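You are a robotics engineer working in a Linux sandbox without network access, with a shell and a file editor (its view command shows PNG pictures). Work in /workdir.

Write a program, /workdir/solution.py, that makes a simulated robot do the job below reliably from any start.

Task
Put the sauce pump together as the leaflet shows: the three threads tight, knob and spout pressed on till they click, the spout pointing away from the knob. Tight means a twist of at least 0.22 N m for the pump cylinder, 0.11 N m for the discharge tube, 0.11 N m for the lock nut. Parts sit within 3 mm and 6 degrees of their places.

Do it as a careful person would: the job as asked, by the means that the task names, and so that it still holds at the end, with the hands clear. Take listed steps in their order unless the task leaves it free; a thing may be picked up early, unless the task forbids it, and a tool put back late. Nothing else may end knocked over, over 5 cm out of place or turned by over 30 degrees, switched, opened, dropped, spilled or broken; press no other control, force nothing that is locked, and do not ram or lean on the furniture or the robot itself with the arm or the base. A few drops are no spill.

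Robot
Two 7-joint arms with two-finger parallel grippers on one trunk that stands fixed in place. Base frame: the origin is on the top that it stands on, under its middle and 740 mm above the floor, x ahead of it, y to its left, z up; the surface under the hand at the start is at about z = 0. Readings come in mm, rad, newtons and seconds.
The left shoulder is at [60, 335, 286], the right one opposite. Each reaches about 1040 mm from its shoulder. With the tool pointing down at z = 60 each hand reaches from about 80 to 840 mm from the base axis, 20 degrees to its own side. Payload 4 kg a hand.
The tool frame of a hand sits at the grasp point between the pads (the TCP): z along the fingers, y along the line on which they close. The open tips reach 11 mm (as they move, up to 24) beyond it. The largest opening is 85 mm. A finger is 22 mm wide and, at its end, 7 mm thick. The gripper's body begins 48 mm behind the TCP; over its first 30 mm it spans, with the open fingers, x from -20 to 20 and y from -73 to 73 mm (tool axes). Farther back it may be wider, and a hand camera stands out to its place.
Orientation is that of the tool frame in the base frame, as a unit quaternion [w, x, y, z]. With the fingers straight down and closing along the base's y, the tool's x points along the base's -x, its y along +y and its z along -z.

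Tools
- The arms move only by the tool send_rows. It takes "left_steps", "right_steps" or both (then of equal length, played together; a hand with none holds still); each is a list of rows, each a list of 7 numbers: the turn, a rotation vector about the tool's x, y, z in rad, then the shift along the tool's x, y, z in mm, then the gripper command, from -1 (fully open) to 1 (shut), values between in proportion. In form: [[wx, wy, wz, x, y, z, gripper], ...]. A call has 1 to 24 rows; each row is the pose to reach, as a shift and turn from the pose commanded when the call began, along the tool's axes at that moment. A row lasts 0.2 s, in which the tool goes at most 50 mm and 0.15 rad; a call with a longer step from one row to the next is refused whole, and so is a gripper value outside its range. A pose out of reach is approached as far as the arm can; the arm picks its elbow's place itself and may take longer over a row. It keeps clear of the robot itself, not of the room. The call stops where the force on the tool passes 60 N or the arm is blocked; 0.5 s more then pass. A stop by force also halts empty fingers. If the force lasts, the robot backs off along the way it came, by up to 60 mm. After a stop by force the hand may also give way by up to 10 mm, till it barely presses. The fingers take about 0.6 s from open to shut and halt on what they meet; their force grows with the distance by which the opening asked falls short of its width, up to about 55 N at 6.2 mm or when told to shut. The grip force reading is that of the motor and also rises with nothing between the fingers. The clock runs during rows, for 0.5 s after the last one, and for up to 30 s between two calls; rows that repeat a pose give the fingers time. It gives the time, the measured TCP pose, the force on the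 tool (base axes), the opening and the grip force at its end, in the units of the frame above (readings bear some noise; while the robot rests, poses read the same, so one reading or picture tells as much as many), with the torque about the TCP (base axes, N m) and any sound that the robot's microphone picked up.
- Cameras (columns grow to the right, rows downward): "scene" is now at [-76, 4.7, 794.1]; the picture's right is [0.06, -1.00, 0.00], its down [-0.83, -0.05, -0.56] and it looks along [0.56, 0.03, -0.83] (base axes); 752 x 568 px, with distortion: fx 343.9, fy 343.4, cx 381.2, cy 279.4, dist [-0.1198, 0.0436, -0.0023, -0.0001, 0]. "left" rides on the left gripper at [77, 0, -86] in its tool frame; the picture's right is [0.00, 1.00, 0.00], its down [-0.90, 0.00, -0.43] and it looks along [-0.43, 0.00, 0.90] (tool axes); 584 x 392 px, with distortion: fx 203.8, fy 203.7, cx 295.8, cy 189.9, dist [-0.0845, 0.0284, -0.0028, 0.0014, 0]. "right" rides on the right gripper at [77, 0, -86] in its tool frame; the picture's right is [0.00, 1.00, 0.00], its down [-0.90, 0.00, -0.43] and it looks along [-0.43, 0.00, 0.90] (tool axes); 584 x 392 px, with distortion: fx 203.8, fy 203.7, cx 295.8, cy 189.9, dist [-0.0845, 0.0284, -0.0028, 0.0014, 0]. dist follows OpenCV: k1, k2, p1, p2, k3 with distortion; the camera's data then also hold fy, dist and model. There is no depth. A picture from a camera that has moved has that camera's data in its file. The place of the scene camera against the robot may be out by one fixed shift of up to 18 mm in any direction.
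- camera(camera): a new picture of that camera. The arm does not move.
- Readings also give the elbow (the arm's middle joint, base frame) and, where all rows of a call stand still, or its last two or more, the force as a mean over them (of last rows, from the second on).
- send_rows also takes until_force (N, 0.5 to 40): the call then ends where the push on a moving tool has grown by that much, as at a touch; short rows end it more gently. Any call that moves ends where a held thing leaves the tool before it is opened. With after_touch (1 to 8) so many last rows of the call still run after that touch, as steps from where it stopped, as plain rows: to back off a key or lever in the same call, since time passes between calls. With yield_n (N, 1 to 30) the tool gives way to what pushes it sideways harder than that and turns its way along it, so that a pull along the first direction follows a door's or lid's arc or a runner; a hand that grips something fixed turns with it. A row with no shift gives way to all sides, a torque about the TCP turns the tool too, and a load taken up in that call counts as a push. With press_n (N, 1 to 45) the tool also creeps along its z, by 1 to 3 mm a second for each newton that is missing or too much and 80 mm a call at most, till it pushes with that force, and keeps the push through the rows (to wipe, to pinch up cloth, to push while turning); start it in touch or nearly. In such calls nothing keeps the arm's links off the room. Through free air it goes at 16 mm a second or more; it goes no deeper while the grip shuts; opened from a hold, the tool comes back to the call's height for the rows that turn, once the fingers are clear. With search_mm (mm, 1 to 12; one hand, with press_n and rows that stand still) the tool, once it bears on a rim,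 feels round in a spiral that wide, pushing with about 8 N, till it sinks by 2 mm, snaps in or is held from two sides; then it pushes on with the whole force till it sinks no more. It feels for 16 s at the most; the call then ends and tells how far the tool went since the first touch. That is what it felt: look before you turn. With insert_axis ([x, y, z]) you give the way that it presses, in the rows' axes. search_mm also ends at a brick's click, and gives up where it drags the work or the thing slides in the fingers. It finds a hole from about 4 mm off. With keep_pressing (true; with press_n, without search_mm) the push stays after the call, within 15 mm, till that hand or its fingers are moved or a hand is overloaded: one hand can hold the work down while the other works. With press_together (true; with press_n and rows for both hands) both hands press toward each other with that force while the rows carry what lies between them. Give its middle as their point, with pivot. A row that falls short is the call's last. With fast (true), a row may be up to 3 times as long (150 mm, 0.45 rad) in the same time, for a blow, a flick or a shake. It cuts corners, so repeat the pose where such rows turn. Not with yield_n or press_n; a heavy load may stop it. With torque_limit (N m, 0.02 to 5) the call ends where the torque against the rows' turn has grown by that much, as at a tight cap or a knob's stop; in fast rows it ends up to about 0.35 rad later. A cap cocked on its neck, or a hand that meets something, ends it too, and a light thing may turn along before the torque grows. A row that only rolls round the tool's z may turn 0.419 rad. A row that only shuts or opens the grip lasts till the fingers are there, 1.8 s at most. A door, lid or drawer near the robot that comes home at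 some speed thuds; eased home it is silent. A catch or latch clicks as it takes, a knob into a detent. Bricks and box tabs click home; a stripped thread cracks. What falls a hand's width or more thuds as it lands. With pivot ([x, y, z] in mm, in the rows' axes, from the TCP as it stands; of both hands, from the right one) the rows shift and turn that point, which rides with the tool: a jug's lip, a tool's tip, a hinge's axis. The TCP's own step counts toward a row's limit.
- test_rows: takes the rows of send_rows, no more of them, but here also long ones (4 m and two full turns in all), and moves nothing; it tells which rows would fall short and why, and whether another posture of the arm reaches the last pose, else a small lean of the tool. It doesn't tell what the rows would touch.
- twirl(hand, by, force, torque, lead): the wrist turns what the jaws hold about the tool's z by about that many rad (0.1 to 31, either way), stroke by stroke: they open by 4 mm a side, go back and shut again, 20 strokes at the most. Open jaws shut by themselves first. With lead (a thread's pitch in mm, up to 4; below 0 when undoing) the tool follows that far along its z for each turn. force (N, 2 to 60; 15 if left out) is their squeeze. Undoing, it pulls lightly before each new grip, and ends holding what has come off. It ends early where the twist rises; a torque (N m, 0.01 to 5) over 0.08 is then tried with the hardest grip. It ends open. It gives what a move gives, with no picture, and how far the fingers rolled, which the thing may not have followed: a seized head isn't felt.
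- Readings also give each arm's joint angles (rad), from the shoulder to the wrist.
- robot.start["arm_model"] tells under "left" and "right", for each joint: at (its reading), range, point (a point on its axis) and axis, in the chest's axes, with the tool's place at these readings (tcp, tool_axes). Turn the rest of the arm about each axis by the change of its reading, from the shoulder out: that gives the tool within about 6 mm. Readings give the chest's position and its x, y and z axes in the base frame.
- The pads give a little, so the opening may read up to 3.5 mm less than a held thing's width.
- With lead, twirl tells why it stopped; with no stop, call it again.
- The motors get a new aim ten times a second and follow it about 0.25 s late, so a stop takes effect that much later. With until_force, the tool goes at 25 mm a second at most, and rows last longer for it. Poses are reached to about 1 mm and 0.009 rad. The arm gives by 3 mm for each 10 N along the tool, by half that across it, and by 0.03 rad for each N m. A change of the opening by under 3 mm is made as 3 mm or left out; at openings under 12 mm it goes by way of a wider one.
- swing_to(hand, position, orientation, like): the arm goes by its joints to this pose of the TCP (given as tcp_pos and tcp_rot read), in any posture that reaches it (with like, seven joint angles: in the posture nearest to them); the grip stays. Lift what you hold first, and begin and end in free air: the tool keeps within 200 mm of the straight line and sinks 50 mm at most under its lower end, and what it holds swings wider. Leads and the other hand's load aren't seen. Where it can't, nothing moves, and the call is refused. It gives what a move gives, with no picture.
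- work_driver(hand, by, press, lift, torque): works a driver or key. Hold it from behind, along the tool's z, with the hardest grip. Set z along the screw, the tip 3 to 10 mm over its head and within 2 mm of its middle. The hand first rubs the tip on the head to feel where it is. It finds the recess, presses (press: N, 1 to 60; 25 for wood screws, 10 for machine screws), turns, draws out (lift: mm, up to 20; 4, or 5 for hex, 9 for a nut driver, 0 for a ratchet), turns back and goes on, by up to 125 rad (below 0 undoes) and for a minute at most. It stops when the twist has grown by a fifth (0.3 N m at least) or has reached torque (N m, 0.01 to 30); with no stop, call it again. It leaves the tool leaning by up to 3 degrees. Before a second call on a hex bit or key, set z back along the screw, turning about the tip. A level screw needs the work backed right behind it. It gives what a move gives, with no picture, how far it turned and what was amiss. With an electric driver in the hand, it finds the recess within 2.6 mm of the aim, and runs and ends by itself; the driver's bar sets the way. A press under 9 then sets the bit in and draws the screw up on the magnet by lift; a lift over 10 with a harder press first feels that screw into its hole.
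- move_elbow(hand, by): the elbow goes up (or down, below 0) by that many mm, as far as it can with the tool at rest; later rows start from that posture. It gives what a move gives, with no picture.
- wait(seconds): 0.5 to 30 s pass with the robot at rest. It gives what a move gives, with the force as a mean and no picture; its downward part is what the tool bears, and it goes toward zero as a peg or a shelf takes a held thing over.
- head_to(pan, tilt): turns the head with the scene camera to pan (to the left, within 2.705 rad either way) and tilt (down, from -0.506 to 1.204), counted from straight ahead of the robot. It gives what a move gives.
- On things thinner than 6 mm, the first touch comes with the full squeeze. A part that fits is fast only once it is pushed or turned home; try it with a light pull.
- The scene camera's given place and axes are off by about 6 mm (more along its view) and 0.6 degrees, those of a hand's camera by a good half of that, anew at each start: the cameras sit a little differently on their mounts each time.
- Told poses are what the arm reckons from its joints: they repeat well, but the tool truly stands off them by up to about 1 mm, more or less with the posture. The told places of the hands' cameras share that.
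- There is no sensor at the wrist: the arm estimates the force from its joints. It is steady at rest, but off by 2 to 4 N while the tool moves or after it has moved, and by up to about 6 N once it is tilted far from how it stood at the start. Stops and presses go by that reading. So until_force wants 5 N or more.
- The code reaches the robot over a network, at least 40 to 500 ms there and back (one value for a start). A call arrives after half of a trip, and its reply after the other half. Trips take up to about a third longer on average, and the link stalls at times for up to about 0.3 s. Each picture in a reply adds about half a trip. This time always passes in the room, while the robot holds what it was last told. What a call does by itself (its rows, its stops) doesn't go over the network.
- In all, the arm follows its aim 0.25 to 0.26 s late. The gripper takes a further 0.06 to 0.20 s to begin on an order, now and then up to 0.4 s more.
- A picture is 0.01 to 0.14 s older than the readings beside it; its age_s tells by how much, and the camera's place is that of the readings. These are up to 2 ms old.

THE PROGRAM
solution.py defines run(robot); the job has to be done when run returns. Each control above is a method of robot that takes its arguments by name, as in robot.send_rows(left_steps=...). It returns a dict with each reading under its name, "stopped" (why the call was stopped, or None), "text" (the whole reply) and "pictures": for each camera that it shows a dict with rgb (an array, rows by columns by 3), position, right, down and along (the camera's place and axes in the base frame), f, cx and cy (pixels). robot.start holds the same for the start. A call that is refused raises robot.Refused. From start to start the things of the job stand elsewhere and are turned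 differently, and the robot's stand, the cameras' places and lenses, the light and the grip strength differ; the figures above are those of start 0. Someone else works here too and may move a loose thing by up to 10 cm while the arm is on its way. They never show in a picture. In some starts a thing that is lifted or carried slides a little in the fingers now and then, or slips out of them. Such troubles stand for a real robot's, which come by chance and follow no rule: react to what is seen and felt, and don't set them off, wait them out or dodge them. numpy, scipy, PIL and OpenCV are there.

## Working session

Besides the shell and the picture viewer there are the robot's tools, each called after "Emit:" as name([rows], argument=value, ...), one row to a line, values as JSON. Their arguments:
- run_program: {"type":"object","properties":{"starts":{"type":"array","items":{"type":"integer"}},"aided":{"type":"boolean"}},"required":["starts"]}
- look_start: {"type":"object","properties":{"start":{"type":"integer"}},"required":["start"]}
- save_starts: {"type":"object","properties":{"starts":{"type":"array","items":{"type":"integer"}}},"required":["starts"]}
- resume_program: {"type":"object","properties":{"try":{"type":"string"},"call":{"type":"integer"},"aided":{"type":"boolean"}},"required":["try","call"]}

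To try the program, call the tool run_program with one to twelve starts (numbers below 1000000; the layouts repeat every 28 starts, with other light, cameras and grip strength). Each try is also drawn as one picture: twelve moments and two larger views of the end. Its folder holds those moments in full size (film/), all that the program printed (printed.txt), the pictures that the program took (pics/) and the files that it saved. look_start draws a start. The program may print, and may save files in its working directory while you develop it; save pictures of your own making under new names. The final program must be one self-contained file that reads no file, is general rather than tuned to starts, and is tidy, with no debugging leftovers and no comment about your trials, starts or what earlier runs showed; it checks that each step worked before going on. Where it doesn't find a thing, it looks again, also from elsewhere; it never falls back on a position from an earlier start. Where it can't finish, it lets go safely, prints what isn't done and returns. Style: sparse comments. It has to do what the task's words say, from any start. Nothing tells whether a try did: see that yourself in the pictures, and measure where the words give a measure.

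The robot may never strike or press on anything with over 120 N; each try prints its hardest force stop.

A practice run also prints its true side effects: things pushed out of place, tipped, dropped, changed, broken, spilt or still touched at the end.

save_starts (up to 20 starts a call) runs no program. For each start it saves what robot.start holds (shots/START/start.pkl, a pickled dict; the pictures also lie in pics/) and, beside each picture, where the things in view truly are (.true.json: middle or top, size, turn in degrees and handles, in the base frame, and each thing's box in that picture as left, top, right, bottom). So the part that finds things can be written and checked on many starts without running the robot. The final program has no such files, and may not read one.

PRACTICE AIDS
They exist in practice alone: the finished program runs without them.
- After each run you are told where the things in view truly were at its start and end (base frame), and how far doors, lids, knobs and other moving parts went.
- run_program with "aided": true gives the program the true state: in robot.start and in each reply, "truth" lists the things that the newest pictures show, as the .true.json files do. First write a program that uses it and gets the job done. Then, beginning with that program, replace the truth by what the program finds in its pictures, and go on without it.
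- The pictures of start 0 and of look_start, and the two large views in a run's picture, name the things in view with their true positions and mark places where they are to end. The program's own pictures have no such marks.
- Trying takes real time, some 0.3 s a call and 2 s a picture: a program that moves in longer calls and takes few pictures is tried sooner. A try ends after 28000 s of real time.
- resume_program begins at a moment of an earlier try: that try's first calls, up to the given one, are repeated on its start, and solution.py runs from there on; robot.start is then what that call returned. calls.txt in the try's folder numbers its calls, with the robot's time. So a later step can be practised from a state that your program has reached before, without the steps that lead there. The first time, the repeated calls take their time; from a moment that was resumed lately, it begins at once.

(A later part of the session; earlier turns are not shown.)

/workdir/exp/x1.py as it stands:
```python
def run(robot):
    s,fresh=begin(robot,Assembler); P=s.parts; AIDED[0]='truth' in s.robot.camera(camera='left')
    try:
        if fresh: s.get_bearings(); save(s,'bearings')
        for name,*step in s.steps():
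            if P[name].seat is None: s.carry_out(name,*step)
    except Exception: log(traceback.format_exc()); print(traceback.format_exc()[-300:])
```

```bash
cd /workdir && wc -l src/*.py exp/dev.py exp/x1.py && cat src/k_steps.py
```

```text
    80 src/a_base.py
    76 src/b_kin.py
   111 src/c_collide.py
   223 src/d_arm.py
   107 src/e_shapes.py
   236 src/f_vision.py
   169 src/g_parts.py
   181 src/h_search.py
   197 src/i_bench.py
   228 src/j_handling.py
   186 src/k_steps.py
   138 exp/dev.py
     7 exp/x1.py
  1939 total
TURN = 2 * np.pi
ROD_TOP, TUBE_TOP = 206.5, 161.0
NUDGES = np.array([(0, 0, 0), (0, 0, 0), (0.8, 0, 0), (-0.8, 0, 0), (0, 0, 0), (0, 0.8, 0), (0, -0.8, 0), (-1.6, 0, 0),
                   (1.6, 0, 0), (0.8, 0.8, 0), (-0.8, -0.8, 0), (0.8, -0.8, 0), (-0.8, 0.8, 0), (0, 1.6, 0), (0, -1.6, 0)])


def rolls(T, angle, step):
    return [T @ roll(a) for a in np.linspace(0, angle, int(abs(angle) / step) + 2)[1:]]


class Assembler(Handler):
    def mounted(self):
        return [part for part in self.parts.values() if part.seat is not None]

    def place_pump(self, T):
        for part in self.mounted():
            part.T = T @ part.seat

    def clutter(self):
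        return [solid for part in self.loose() if part.T is not None for solid in part.solids()]

    def sight_pump(self, views):
        shape = sum((part.shape.moved(part.seat) for part in self.mounted()), Shape())
        level = shifted(self.body.T, UP * (self.board[2, 3] - self.body.T[2, 3]))
        starts = [level] + [level @ motion(np.r_[0, 0, 0, 0, 0, turn], u * EX)
                            for turn in (-0.1, -0.22, -0.34, 0.12) for u in (BIG_PORT, SMALL_PORT)]
        T, _ = max((fit(shape, T, views, freedom((4, 4, 0), (0, 0, 0.05)), self.clutter(), tries=200) for T in starts),
                   key=lambda f: f[1])
        T, support = fit(shape, T, views, freedom((1, 1, 0.6), (0, 0, 0.01)), self.clutter())
        self.place_pump(T)
        return support

    def sight_rod(self, views):
        """The rod's pose; it leans as far as its piston lets it."""
        rod = self.parts["plunger"]
        upper = lathe((3.9, 90), (3.9, 168.5), (0, 168.5))
        solids = [s for p in self.mounted() if p is not rod for s in p.solids()]
        T, support = fit(upper, rod.T, views, freedom((0.5, 0.5, 0.7), (0.025, 0.025, 0)), solids, pivot=7 * UP)
        return T, support

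    def line_up(self, arm, seat, mouth):
        """Measures the held part and the pump from above the seat. Gives the tool's pose at the seat."""
        part, T = arm.part, self.body.T @ seat
        tool, rise = self.tool_for(arm, T), mouth - seat[2, 3]
        views = self.study(arm, shifted(tool, UP * (rise + 18)), T[:3, 3] + UP * rise, [shifted(tool, UP * rise)],
                           min(np.hypot(*part.skin[:, :2].T).max() + 10, 35))
        if not views:
            raise Trouble(f"the {arm.name} hand can't get at the pump")
        self.check_grip(arm)
        self.measure_held(arm, views)
        self.sight_pump(views)
        T = self.body.T @ seat
        if mouth == ROD_TOP and part.round:
            T = shifted(T, (apply(self.sight_rod(views)[0], 168.5 * UP) - T[:3, 3]) * (1, 1, 0))
        return self.tool_for(arm, T)

    def insert(self, arm, seat, mouth, depth, went_in=None):
        """Lowers the held part till its end is `depth` past the mouth. Gives the tool's pose at the seat."""
        for attempt, nudge in enumerate(NUDGES):
            if attempt % 4 == 0:
                tool = self.line_up(arm, seat, mouth)
            at_mouth = shifted(tool, UP * (mouth - seat[2, 3]) + tool[:3, :3] @ nudge)
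            if attempt % 4 == 0:
                arm.travel(shifted(at_mouth, 12 * UP), self.solids(), [at_mouth])
            above = shifted(at_mouth, 2.5 * UP)
            if not arm.move(arm.aimed_at(above), shift=4.0, until_force=8.0):
                arm.settle(above, 0.3)
                arm.move(shifted(arm.aim, -UP * (depth + 4)), shift=2.0, until_force=6.0)
            if went_in(arm) if went_in else arm.T[2, 3] < at_mouth[2, 3] - depth + 2:
                return tool
            arm.move(shifted(arm.T, UP * max(4.0, at_mouth[2, 3] + 4 - arm.T[2, 3])), shift=4.0)
        raise Trouble(f"the {arm.part.name} would not go into its place")

    def turning_room(self, arm, solids):
        """How far the open hand can roll back and forth."""
        angles = np.arange(0, 6.5, 0.1)
        spheres, room = hand_spheres(min(FULLY_OPEN, arm.gripped + 9)), []
        for sign in (-1, 1):
            path = np.array([arm.T @ roll(sign * a) for a in angles])
            q, reached = arm.track(path)
            blocked = ~reached
            for space, least in ((clearance(carried(spheres, path), solids), 4.0), (clearance(arm.links(q), solids), 15.0),
                                 (100 * arm.kin.margin(q), 25.0)):
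                blocked |= space < min(least, space[0] - 0.5)
            room.append(angles[max(np.argmax(np.r_[blocked, True]) - 1, 0)])
        return room

    def holds_fast(self, arm):
        """Tries the held part with a light pull."""
        arm.move(shifted(arm.aim, UP))
        rest, height, force = arm.aim, arm.T[2, 3], arm.force[2]
        arm.move(shifted(rest, 4 * UP), shift=1.5)
        pull = (force - arm.force[2] + 2.5 * (height + 4 - arm.T[2, 3])) / 2
        self.pulled = (force, arm.force[2], arm.T[2, 3] - height, pull)
        arm.move(shifted(rest, -UP), shift=1.5)
        return pull > 2.5

    def proves_tight(self, arm, needed):
        """Turns on by small steps, pressing the pump onto the board, till the twist is beyond doubt."""
        before = 0.0
        for _ in range(12):
            arm.send(rolls(arm.aim, 0.05, 0.1), press_n=15.0, keep_pressing=True)
            twist = arm.reading("torque")[2]
            if (before + twist) / 2 > needed + 0.15:
                return True
            before = twist
        return False

    def screw(self, arm, part, axis, turns, needed):
        """Turns the part down its thread, stroke by stroke, till it is tight."""
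        others, turned, height = self.solids(part), 0.0, arm.T[2, 3]
        for stroke in range(40):
            if stroke:
                upright = pose((*axis[:2], height), axes_from(-UP, arm.T[:3, 0]))
                arm.move(upright)
            back, forth = self.turning_room(arm, others)
            if stroke:
                arm.send(rolls(arm.aim, -back, 0.4))
                arm.settle(upright @ roll(-back))
                arm.grip(0.0)
                self.check_grip(arm)
                forth += back
            start, angle = arm.T, np.clip(forth - 0.3, 0, 5.9)
            stopped = arm.send(rolls(arm.aim, angle, 0.25), torque_limit=0.3, press_n=14.0, keep_pressing=True)
            turned += ((rotvec((inverse(start) @ arm.T)[:3, :3])[2] + 0.1) % TURN - 0.1) / TURN
            tight = turned > turns + (-0.1 if stopped else 0.1) and self.proves_tight(arm, needed)
            height = arm.T[2, 3]
            arm.grip(arm.gripped + 9)
            arm.aim = arm.T
            if tight:
                return
            if turned > turns + 2.5:
                break
        raise Trouble(f"the {part.name} did not come tight")

    def pick(self, part, u, z):
        """Fetches the part. Gives the arm and the seat on the pump, spun to suit that hand."""
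        arm, seat = self.fetch(part, self.body.T @ pose((u, 0, z)))
        return arm, inverse(self.body.T) @ seat

    def release(self, arm, z):
        part, u = arm.part, apply(inverse(self.body.T), (arm.T @ arm.held)[:3, 3])[0]
        self.let_go(arm)
        part.seat = pose((min((BIG_PORT, SMALL_PORT, 0.0), key=lambda port: abs(port - u)), 0, z))
        self.place_pump(self.body.T)

    def drop_in(self, part, u, z, low):
        arm, seat = self.pick(part, u, low)
        self.insert(arm, seat, 38.0, 36.5 - low)
        self.release(arm, z)

    def screw_on(self, part, u, z, mouth, turns, needed):
        arm, seat = self.pick(part, u, z + 6)
        self.insert(arm, seat, mouth, mouth - z, self.holds_fast)
        self.screw(arm, part, apply(self.body.T, u * EX), turns, needed)
        self.release(arm, z)

    def slide_on(self, part, u, z, mouth):
        arm, seat = self.pick(part, u, z)
        self.insert(arm, seat, mouth, mouth - z)
        self.release(arm, z)

    def steps(self):
        return [("white ball", self.drop_in, BIG_PORT, 26.0, 35.5),
                ("blue ball", self.drop_in, SMALL_PORT, 26.0, 35.5),
                ("seal", self.drop_in, BIG_PORT, 26.0, 31.5),
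                ("cylinder", self.screw_on, BIG_PORT, 31.0, 38.0, 3, 0.22),
                ("discharge tube", self.screw_on, SMALL_PORT, 26.0, 38.0, 4, 0.11),
                ("plunger", self.slide_on, BIG_PORT, 38.0, 116.0),
                ("bridge plate", self.slide_on, 0.0, 116.0, ROD_TOP),
                ("lock nut", self.screw_on, SMALL_PORT, 121.0, TUBE_TOP, 2, 0.11)]

    def carry_out(self, name, step, *where):
        part = self.parts[name]
        for attempt in range(5):
            try:
                for arm in self.arms.values():
                    if arm.part:
                        self.set_aside(arm)
                return step(part, *where)
            except Dropped as trouble:
                print(trouble)
                self.look_for_dropped(next(arm for arm in self.arms.values() if arm.part))
            except Trouble as trouble:
                print(trouble)
        raise Trouble(f"the {name} could not be mounted")
```

```bash
cd /workdir && cat src/j_handling.py
```

```text
SLACK = 12.0


class Handler(Bench):
    """Picks parts up, turns them the right way up and puts them down."""

    def chances(self, arm, part, T, ways):
        """For the part at T, per way of holding it: the cost and the part's pose, spun about its axis if it is round."""
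        top = np.arctan2(T[2, 1], T[2, 0]) if abs(T[2, 2]) < 0.98 else 0.0
        spins = np.array([T @ roll(top + a) for a in part.spins] if part.round else [T])
        tools = spins[None] @ np.array([way[0] for way in ways])[:, None]
        costs = np.where((tools[..., 2, 2] < 0.03) & (np.abs(tools[..., 2, 1]) < 0.75), 0.0, np.inf)
        costs += 1.5 * np.abs(tools[..., 2, 1]) + 0.8 * (1 + tools[..., 2, 2]) ** 2
        things, own, widths = self.things(part), part.solids(T), np.array([way[1] for way in ways])
        for width in set(widths):
            shut, wide = hand_spheres(width), hand_spheres(min(FULLY_OPEN, width + SLACK))
            for spheres, back, solids, least in ((shut, 0, self.surfaces(), 1.0), (shut, 0, own, -0.6), (shut, 0, things, 1.0),
                                                 (wide, 0, self.surfaces(), 1.0), (wide, 0, things, 1.0),
                                                 (wide, 25, things + own, 2.0), (wide, 50, things + own, 3.0)):
                live = np.isfinite(costs) & (widths == width)[:, None]
                room = clearance(carried(spheres, tools[live] @ pose((0, 0, -back))), solids, 8.0)
                costs[live] += np.where(room < least, np.inf, 0.25 * (8 - room) * (solids is things))
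        live = np.isfinite(costs)
        costs[live] += arm.effort(tools[live], self.solids(part))
        return costs.min(axis=1), spins[costs.argmin(axis=1)]

    def plan(self, part, ways, places):
        """The cheapest arm, way, pose of the part now and pose at one of the (pose, cost) places; None if there is none."""
        best = (np.inf, None)
        for arm in self.arms.values():
            first, starts = self.chances(arm, part, part.T, ways)
            first += [way[2] + 2.0 * self.failures.get((part.name, arm.name, way[0].tobytes()), 0) for way in ways]
            first += 0.5 * (gap(arm.T, PARKING[arm.name])[0] < 30)
            for T, extra in places:
                usable = np.flatnonzero(first + extra < best[0])
                if len(usable):
                    second, ends = self.chances(arm, part, T, [ways[k] for k in usable])
                    total = first[usable] + second + extra
                    k = total.argmin()
                    if total[k] < best[0]:
                        best = (total[k], (arm, ways[usable[k]], starts[usable[k]], ends[k]))
        return best

    def free_spots(self, part, count=3):
        """Places on the board with the most room round them."""
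        grid = np.array([(u, v, BOARD_TOP) for u in range(-240, 241, 12) for v in range(-150, 61, 12)], float)
        points = apply(self.board, grid)
        room = np.full(len(grid), 75.0)
        for solid in self.things(part):
            tall = max(solid.T[2, 3] + solid.half[-1] - 40, 0)
            room = np.minimum(room, solid.distance(points + 3 * UP) - min(0.25 * tall, 30))
        worth, spots = room - 0.04 * np.abs(grid[:, 0] - 40) + 0.05 * grid[:, 1], []
        for _ in range(count):
            k = worth.argmax()
            spots.append((points[k], (75 - room[k]) / 30))
            worth[np.linalg.norm(points - points[k], axis=1) < 70] = -np.inf
        return spots

    def put_down_places(self, part, rests, turns):
        places = [(resting(part, rot(UP * turn) @ rest, spot), cost)
                  for spot, cost in self.free_spots(part) for rest in rests for turn in turns]
        room = clearance(carried(np.pad(part.skin, ((0, 0), (0, 1))), np.array([T for T, _ in places])), self.things(part))
        return [place for place, space in zip(places, room) if space > 6]

    def next_move(self, part, seat):
        """How to take the part: to its seat if that can be done well, else to a spot where it rests better."""
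        direct = self.plan(part, part.grasps(True), [(seat, 0.0)])
        if direct[0] < 7.0:
            return direct[1], True
        ways = part.grasps(False)
        if part.round:
            stages = [(part.rests()[:1], [0.0]), ([r for r in part.rests() if abs(r[2, 2]) < 0.4][:1], SPINS[::2])]
        else:
            stages = [(part.rests()[:2], SPINS[::2])]
        for rests, turns in [stage for stage in stages if stage[0]]:
            places = self.put_down_places(part, rests, turns)
            if not part.round or abs(rests[0][2, 2]) < 0.9:
                places = [(T, cost + self.cost_after(part, T, seat)) for T, cost in places]
            cost, plan = self.plan(part, ways, places)
            if plan and (direct[1] is None or (cost < direct[0] + 4 and not self.moved.get(part.name))):
                return plan, False
        if direct[1] is None:
            raise Trouble(f"no hand can take the {part.name}")
        return direct[1], True

    def cost_after(self, part, T, seat):
        """What the next move would cost with the part put down at T."""
        before, part.T = part.T, T
        if part.round:
            cost = self.plan(part, part.grasps(False), self.put_down_places(part, part.rests()[:1], [0.0])[:1])[0]
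        else:
            cost = self.plan(part, part.grasps(True), [(seat, 0.0)])[0]
        part.T = before
        return cost

    def examine(self, part, views):
        """Measures a loose part in close views. Tells whether all is still much as it was thought to be."""
        before, others = part.T, self.things(part)
        found = settle_on(part, before, views, others, 3.0, self.board)
        if part.size < 25 and not isinstance(part, Ball) and part.home is None or found[1] < 0.7:
            turns = np.arctan2(before[1, 2], before[0, 2]) + SPINS[::4] if part.round else []
            level = apply(before, part.skin)[:, 2].min()
            rivals = [resting(part, rot(UP * turn) @ rest, np.r_[part.centre[:2], level])
                      for rest in part.rests() for turn in (turns if abs(rest[2, 2]) < 0.99 else turns[:1])]
            for T, likeness in (settle_on(part, T, views, others, 3.0, self.board) for T in rivals):
                found = (T, likeness) if likeness > found[1] + 0.06 else found
        if found[1] < 0.8 and not isinstance(part, Ball):
            found = polish(part, found, views, others, 12, self.board)
        gone, centre = self.recheck(views, part), part.centre
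        part.T = settle_on(part, found[0], views, others, 1.0, self.board)[0] if found[1] > ALIKE else None
        if part.T is None:
            self.mistaken.append((part, centre))
            gone.append(centre)
        for point in gone[-1:]:
            self.search_around(views, point)
        self.locate(part, centre)
        if part.round:
            part.T = part.T @ pose(axes=axes_from(UP, part.T[:3, :3].T @ before[:3, 0]))
        far, turned = gap(before @ pose(part.middle), part.T @ pose(part.middle))
        return not gone and far < 5 and turned < 0.15

    def take(self, arm, part, way):
        """Grips the part and lifts it. Tells whether it did, or found things changed first."""
        grip, width, _ = way
        self.make_way(arm)
        arm.grip(FULLY_OPEN if width > 40 else 70.0)
        tool = part.T @ grip
        views = self.study(arm, tool @ pose((0, 0, -50)), part.centre, [tool, shifted(tool, 30 * UP)])
        if not views:
            raise Trouble(f"the {arm.name} hand can't get at the {part.name}")
        if not self.examine(part, views):
            return False
        tool = part.T @ grip
        sunk = 1.2 - clearance(carried(hand_spheres(width), tool[None]), self.surfaces())[0]
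        tool = shifted(tool, UP * max(0.0, sunk))
        arm.opening = min(FULLY_OPEN, width + SLACK)
        arm.travel(tool @ pose((0, 0, -45)), self.solids(), [tool, shifted(tool, 30 * UP)])
        if arm.move(tool, shift=8.0, until_force=12.0):
            arm.move(tool @ pose((0, 0, -50)))
            raise Trouble(f"the fingers met something at the {part.name}")
        arm.settle(tool, 0.6, 2)
        arm.grip(max(0.0, width - part.squeeze))
        held = inverse(arm.T) @ part.T
        held[1, 3] -= apply(held, inverse(grip)[:3, 3] + inverse(grip)[:3, 2] * (finger_reach(width) - 5))[1]
        arm.part, arm.held, arm.gripped, part.T = part, held, arm.width, None
        if not -5.0 < arm.width - width < 2.5 or (width > part.squeeze + 1 and arm.width < width - part.squeeze - 0.5):
            self.let_go(arm)
            raise Trouble(f"the fingers missed the {part.name}")
        arm.move(shifted(arm.aim, 30 * UP), shift=8.0)
        self.check_grip(arm)
        return True

    def check_grip(self, arm):
        if arm.width < arm.gripped - 1.5:
            raise Dropped(f"the {arm.part.name} slipped from the fingers")

    def let_go(self, arm):
        """Opens the hand and draws it back."""
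        part = arm.part
        part.T, arm.part = arm.T @ arm.held, None
        arm.grip(min(FULLY_OPEN, arm.gripped + SLACK + 2))
        arm.move(arm.aim @ pose((0, 0, -50)), shift=15.0)

    def measure_held(self, arm, views):
        """Finds how the part sits between the fingers; it may have slid downward."""
        part, views = arm.part, [view.in_hand() for view in views]
        pivot = apply(inverse(arm.held), (0, 0, finger_reach(arm.width) - 7))
        down = axes_from(-arm.T[2, :3] * (1, 0, 1))
        turns = np.array([0.01, 0.03, 0.01]) * (not isinstance(part, Ball))
        found = fit(part.shape, arm.held, views, freedom((0.6, 0.8, 0.6), turns), pivot=pivot, layer=part.layer)
        for slid in (3.0, 8.0):
            free = np.hstack([freedom((0.25, 0.8, 3.0), axes=down), freedom(0, turns * (1, 2, 1))])
            T, support = fit(part.shape, shifted(arm.held, slid * down[:, 2]), views, free, pivot=pivot, layer=part.layer)
            found = (T, support) if support > found[1] + 0.04 else found
        arm.held = found[0]
        return found[1]

    def tool_for(self, arm, T):
        """The tool's pose that brings the held part to T; a round part may be spun about its axis."""
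        return T @ inverse(arm.held)

    def put_down(self, arm, T):
        part, tool = arm.part, self.tool_for(arm, T)
        arm.travel(shifted(tool, 30 * UP), self.solids(), [tool, tool @ pose((0, 0, -50))])
        self.check_grip(arm)
        self.measure_held(arm, [arm.picture()])
        tool = self.tool_for(arm, T)
        arm.move(shifted(tool, 6 * UP), shift=10.0)
        arm.move(arm.aimed_at(shifted(tool, -0.3 * UP)), shift=1.6, until_force=8.0)
        self.let_go(arm)
        part.T = T
        self.moved[part.name] = True

    def fetch(self, part, seat):
        """Gets the part into a hand that can mount it. Gives the arm, and the seat's pose spun to suit that hand."""
        for _ in range(8):
            self.locate(part)
            (arm, way, part.T, end), final = self.next_move(part, seat)
            key = (part.name, arm.name, way[0].tobytes())
            self.failures[key] = self.failures.get(key, 0) + 1
            taken = self.take(arm, part, way)
            self.failures[key] -= 1
            if taken and final:
                return arm, end
            if taken:
                self.put_down(arm, end)
        raise Trouble(f"the {part.name} could not be brought into the hand")

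    def set_aside(self, arm):
        """Puts the held part down at a free spot, lying or standing as it is held."""
        part = arm.part
        now = (arm.T @ arm.held)[:3, :3]
        rests = [axes_from(rest[:, 2], now[:, 0]) if part.round and abs(rest[2, 2]) > 0.99 else rest for rest in part.rests()]
        places = [(T @ roll(spin), cost) for T, cost in self.put_down_places(part, rests, SPINS[::2])
                  for spin in (SPINS[::4] if part.round and abs(T[2, 2]) < 0.99 else (0,))]
        tools = np.array([self.tool_for(arm, T) for T, _ in places])
        costs = arm.effort(tools, self.solids()) + [cost + gap(arm.T, T)[1] for (_, cost), T in zip(places, tools)]
        costs[clearance(carried(hand_spheres(min(FULLY_OPEN, arm.gripped + SLACK + 2)), tools), self.solids()) < 1] = np.inf
        if not np.isfinite(costs.min()):
            raise Trouble(f"there is no room to put the {part.name} down")
        self.put_down(arm, places[costs.argmin()][0])

    def look_for_dropped(self, arm):
        part, near = arm.part, apply(arm.T @ arm.held, arm.part.middle)
        arm.part = None
        arm.grip(min(FULLY_OPEN, arm.gripped + SLACK))
        arm.move(arm.aim @ pose((0, 0, -40)), shift=15.0, until_force=15.0)
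        self.locate(part, near * (1, 1, 0))
```

```bash
cd /workdir && cat src/a_base.py src/d_arm.py
```

```text
"""Assembles the sauce pump in the order of its leaflet. Units: mm, rad, N."""
import copy
import re
from functools import cached_property

import cv2
import numpy as np
from scipy.spatial.transform import Rotation

HANDS = ("left", "right")
UP = np.array([0.0, 0.0, 1.0])
EX = np.array([1.0, 0.0, 0.0])
EY = np.array([0.0, 1.0, 0.0])


def unit(v):
    v = np.asarray(v, float)
    return v / np.maximum(np.linalg.norm(v, axis=-1, keepdims=True), 1e-12)


def norm(v):
    return float(np.linalg.norm(v))


def rot(vector):
    return Rotation.from_rotvec(vector).as_matrix()


def rotvec(matrix):
    return Rotation.from_matrix(matrix).as_rotvec()


def heading(angle):
    return np.array([np.cos(angle), np.sin(angle), 0.0])


def angle_between(a, b):
    return float(np.arccos(np.clip(unit(a) @ unit(b), -1, 1)))


def pose(position=(0, 0, 0), axes=None):
    T = np.eye(4)
    T[:3, 3] = position
    if axes is not None:
        T[:3, :3] = axes
    return T


def roll(angle):
    return pose(axes=rot(UP * angle))


def inverse(T):
    return pose(-T[:3, :3].T @ T[:3, 3], T[:3, :3].T)


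def apply(T, points):
    return np.asarray(points, float) @ T[:3, :3].T + T[:3, 3]


def shifted(T, by):
    return pose(T[:3, 3] + by, T[:3, :3])


def axes_from(z, x=EX):
    """Right-handed axes with the given z, and x as near the given one as can be."""
    z = unit(z)
    if abs(z @ unit(x)) > 0.999:
        x = np.roll(x, 1)
    y = unit(np.cross(z, x))
    return np.column_stack([np.cross(y, z), y, z])


def blend(A, B, share):
    turn = rotvec(A[:3, :3].T @ B[:3, :3])
    return pose(A[:3, 3] + share * (B[:3, 3] - A[:3, 3]), A[:3, :3] @ rot(share * turn))


def gap(A, B):
    return norm(A[:3, 3] - B[:3, 3]), norm(rotvec(A[:3, :3].T @ B[:3, :3]))
FULLY_OPEN = 85.0


class Trouble(Exception):
    """A step did not go as planned."""


class Dropped(Exception):
    """The held part left the fingers."""


def steps_along(path, shift=45.0, turn=0.14):
    """Poses along a path, as few as the limits of a row allow."""
    cost = [0.0]
    for a, b in zip(path, path[1:]):
        far, turned = gap(a, b)
        cost.append(cost[-1] + max(far / shift, turned / turn, 1e-6))
    marks = np.linspace(0, cost[-1], int(np.ceil(cost[-1])) + 1)[1:]
    at = np.interp(marks, cost, np.arange(len(path)))
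    index = np.minimum(at.astype(int), len(path) - 2)
    return [blend(path[i], path[i + 1], a - i) for i, a in zip(index, at)]


class Arm:
    def __init__(self, rig, name):
        start = rig.robot.start
        self.rig, self.robot, self.name = rig, rig.robot, name
        self.kin = Kinematics(start["arm_model"][name], pose(start["chest position"], np.array(start["chest axes"]).T))
        self.aim = self.T
        self.opening = FULLY_OPEN
        self.part, self.held, self.trail = None, None, []
        self.mount = inverse(self.T) @ told_place(start["pictures"][name])
        self.correction = np.eye(4)

    def reading(self, key):
        return np.array(self.rig.state[f"{self.name}_{key}"], float)

    @property
    def T(self):
        return pose(self.reading("tcp_pos"), Rotation.from_quat(np.roll(self.reading("tcp_rot"), -1)).as_matrix())

    @property
    def q(self):
        return self.reading("joint angles")

    @property
    def width(self):
        return float(self.reading("grip_width"))

    @property
    def force(self):
        return self.reading("wrist_force")

    def command(self, tool, **arguments):
        reply = self.rig.state = getattr(self.robot, tool)(**arguments)
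        self.rig.heard += sounds(reply)
        return reply

    def send(self, goals, **options):
        """Plays the goals as rows; tells why it stopped, if it did."""
        grip = float(np.clip(1 - self.opening / 42.6, -1, 1))
        for first in range(0, len(goals), 24):
            steps = inverse(self.aim) @ np.array(goals[first:first + 24])
            rows = [[*map(float, rotvec(s[:3, :3])), *map(float, s[:3, 3]), grip] for s in steps]
            stopped = self.command("send_rows", **{f"{self.name}_steps": rows}, **options)["stopped"]
            last = self.aim @ steps[-1]
            self.aim = self.T if stopped or "press_n" in options else pose(last[:3, 3], axes_from(last[:3, 2], last[:3, 0]))
            if stopped and self.part and "left the tool" in stopped:
                raise Dropped(f"the {self.part.name} slipped from the fingers")
            if stopped:
                return stopped
        return None

    def move(self, *goals, shift=45.0, turn=0.14, **options):
        return self.send(steps_along([self.aim, *goals], shift, turn), **options)

    def grip(self, opening, rows=1):
        self.opening = opening
        return self.send([self.aim] * rows)

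    def aimed_at(self, goal):
        """The pose to command so that the tool, lagging as it does now, comes to the goal."""
        return goal @ inverse(self.T) @ self.aim

    def settle(self, goal, within=0.35, tries=3):
        for _ in range(tries):
            far, turned = gap(self.T, goal)
            if far < within and turned < 0.006:
                break
            self.move(self.aimed_at(blend(self.T, goal, 0.85)))

    def links(self, q):
        _, points, _ = self.kin.forward(q)
        shares = np.linspace(0, 1, 6)[:, None]
        centres = np.concatenate([points[:, None, a] + shares * (points[:, None, b] - points[:, None, a])
                                  for a, b in ((2, 3), (3, 5))], 1)
        return np.concatenate([centres, np.full(centres.shape[:2] + (1,), 60.0)], 2)

    def body(self):
        """The hand and what it holds, as spheres."""
        load = apply(self.held, self.part.skin) if self.part else np.zeros((0, 3))
        return np.vstack([hand_spheres(max(self.opening, self.width)), np.pad(load, ((0, 0), (0, 1)))])

    def effort(self, goals, solids):
        """How awkward each goal is for the arm; infinite where it is out of reach."""
        costs = np.full(len(goals), np.inf)
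        for flipped, (q, reached) in enumerate(self.kin.postures(goals) if len(goals) else ()):
            margin = np.maximum(self.kin.margin(q), 0.01)
            fine = reached & (margin > 0.1) & (clearance(self.links(q), solids) > 12)
            cost = 2.0 * flipped + 0.12 * np.abs(q - self.q).max(axis=1) + 0.25 / margin
            costs = np.minimum(costs, np.where(fine, cost, np.inf))
        return costs

    def track(self, path):
        """The joint angles that the controller will take along the path, and whether each pose is within reach."""
        q, taken = self.q, []
        for goal in path:
            q, reached = self.kin.solve(goal[None], q, 3)
            taken.append((q[0], reached[0]))
        return map(np.array, zip(*taken))

    def can_follow(self, path, solids):
        q, reached = self.track(path)
        return reached[-1] and self.kin.margin(q[min(1, len(q) - 1):]).min() > 0.03 and clearance(self.links(q), solids).min() > 5

    def raised(self, T, height):
        """The pose lifted to a height, drawn in where the arm would be too short."""
        T = shifted(T, UP * max(0.0, height - T[2, 3]))
        way = apply(T, [0, 0, -310]) - self.kin.points[1]
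        room = np.sqrt(max(715.0**2 - way[2] ** 2, 1.0))
        return shifted(T, -unit(way * (1, 1, 0)) * max(0.0, norm(way[:2]) - room))

    def routes(self, goal):
        start = self.T
        yield [start, goal]
        floor = max(start[2, 3], goal[2, 3])
        for height in [floor + 40] + [h for h in (190, 250, 320, 400) if h > floor + 60]:
            a, b = self.raised(start, height), self.raised(goal, height)
            yield [start, a, b, goal]
            out, back = (T @ pose((0, 0, -70)) for T in (start, goal))
            yield [start, out, self.raised(out, height), self.raised(back, height), back, goal]
            here = self.kin.solve(a[None], self.q)[0][0]
            for there, reached in self.kin.postures(b[None]):
                if reached[0]:
                    yield [start, a, *self.kin.forward(np.linspace(here, there[0], 14)[1:-1])[0], b, goal]

    def route(self, goal, solids, onward, margin):
        body = self.body()
        ends = clearance(carried(body, np.array([self.T, goal])), solids)
        for way in self.routes(goal):
            path = np.array(steps_along(way, 12.0, 0.07))
            to_end = np.array([[gap(T, end)[0] for end in (self.T, goal)] for T in path])
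            needed = np.minimum(margin, (ends - 1.5 + 0.1 * to_end).min(axis=1))
            if (clearance(carried(body, path), solids) < needed).any():
                continue
            if self.can_follow(steps_along(way + list(onward), 30.0, 0.12), solids):
                return way
        return None

    def lift_elbow(self, tolerated):
        best, reached = self.kin.solve(self.T[None], self.q, 40, 0.5)
        rise = self.kin.forward(best)[1][0, 3, 2] - self.reading("elbow")[2]
        if reached[0] and rise > tolerated:
            self.command("move_elbow", hand=self.name, by=float(rise))
            self.aim = self.T

    def swing(self, goal, solids):
        """Changes posture high above the work."""
        for height in (380, 450):
            a, b = self.raised(self.T, height), self.raised(goal, height)
            way = self.route(a, solids, (), 10.0)
            for there, reached in self.kin.postures(b[None]) if way else ():
                if reached[0]:
                    self.move(*way[1:])
                    turn = np.roll(Rotation.from_matrix(b[:3, :3]).as_quat(), 1)
                    try:
                        self.command("swing_to", hand=self.name, position=b[:3, 3].tolist(),
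                                     orientation=turn.tolist(), like=there[0].tolist())
                    except self.robot.Refused:
                        way = [a, a]
                        continue
                    self.aim = self.T
                    return

    def back_out(self, solids):
        """Returns to a high pose that the arm has passed before."""
        for T in [T for T in reversed(self.trail) if T[2, 3] > self.T[2, 3] + 30][:6]:
            way = self.route(T, solids, (), 6.0)
            if way:
                self.move(*way[1:])
                return

    def travel(self, goal, solids, onward=(), margin=14.0):
        """Goes to the goal clear of the solids, in a posture from which the onward poses can be reached too."""
        self.lift_elbow(45.0)
        for remedy in (lambda: self.lift_elbow(4.0), lambda: self.swing(goal, solids), lambda: self.back_out(solids),
                       lambda: self.swing(goal, solids), None):
            way = self.route(goal, solids, onward, margin)
            if way:
                self.aim, self.trail = self.T, (self.trail + way[:-1])[-30:]
                stopped = self.move(*way[1:])
                far, turned = gap(self.T, goal)
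                if not stopped and far < 6 and turned < 0.05:
                    return
            if remedy:
                remedy()
        raise Trouble(f"the {self.name} arm found no way to {goal[:3, 3].round()}")

    def camera_pose(self, eye, towards, down):
        """The tool pose that puts the camera at `eye`, looking at a point."""
        along = unit(towards - eye)
        return pose(eye, axes_from(along, np.cross(down, along))) @ inverse(self.mount)

    def picture(self):
        return View(self.robot.camera(camera=self.name)["pictures"][self.name], self)


def told_place(picture):
    return pose(picture["position"], axes_from(picture["along"], picture["right"]))


def sounds(reply):
    return [line for line in reply["text"].splitlines() if re.search(r"sound|heard|click|thud|crack", line)]
```

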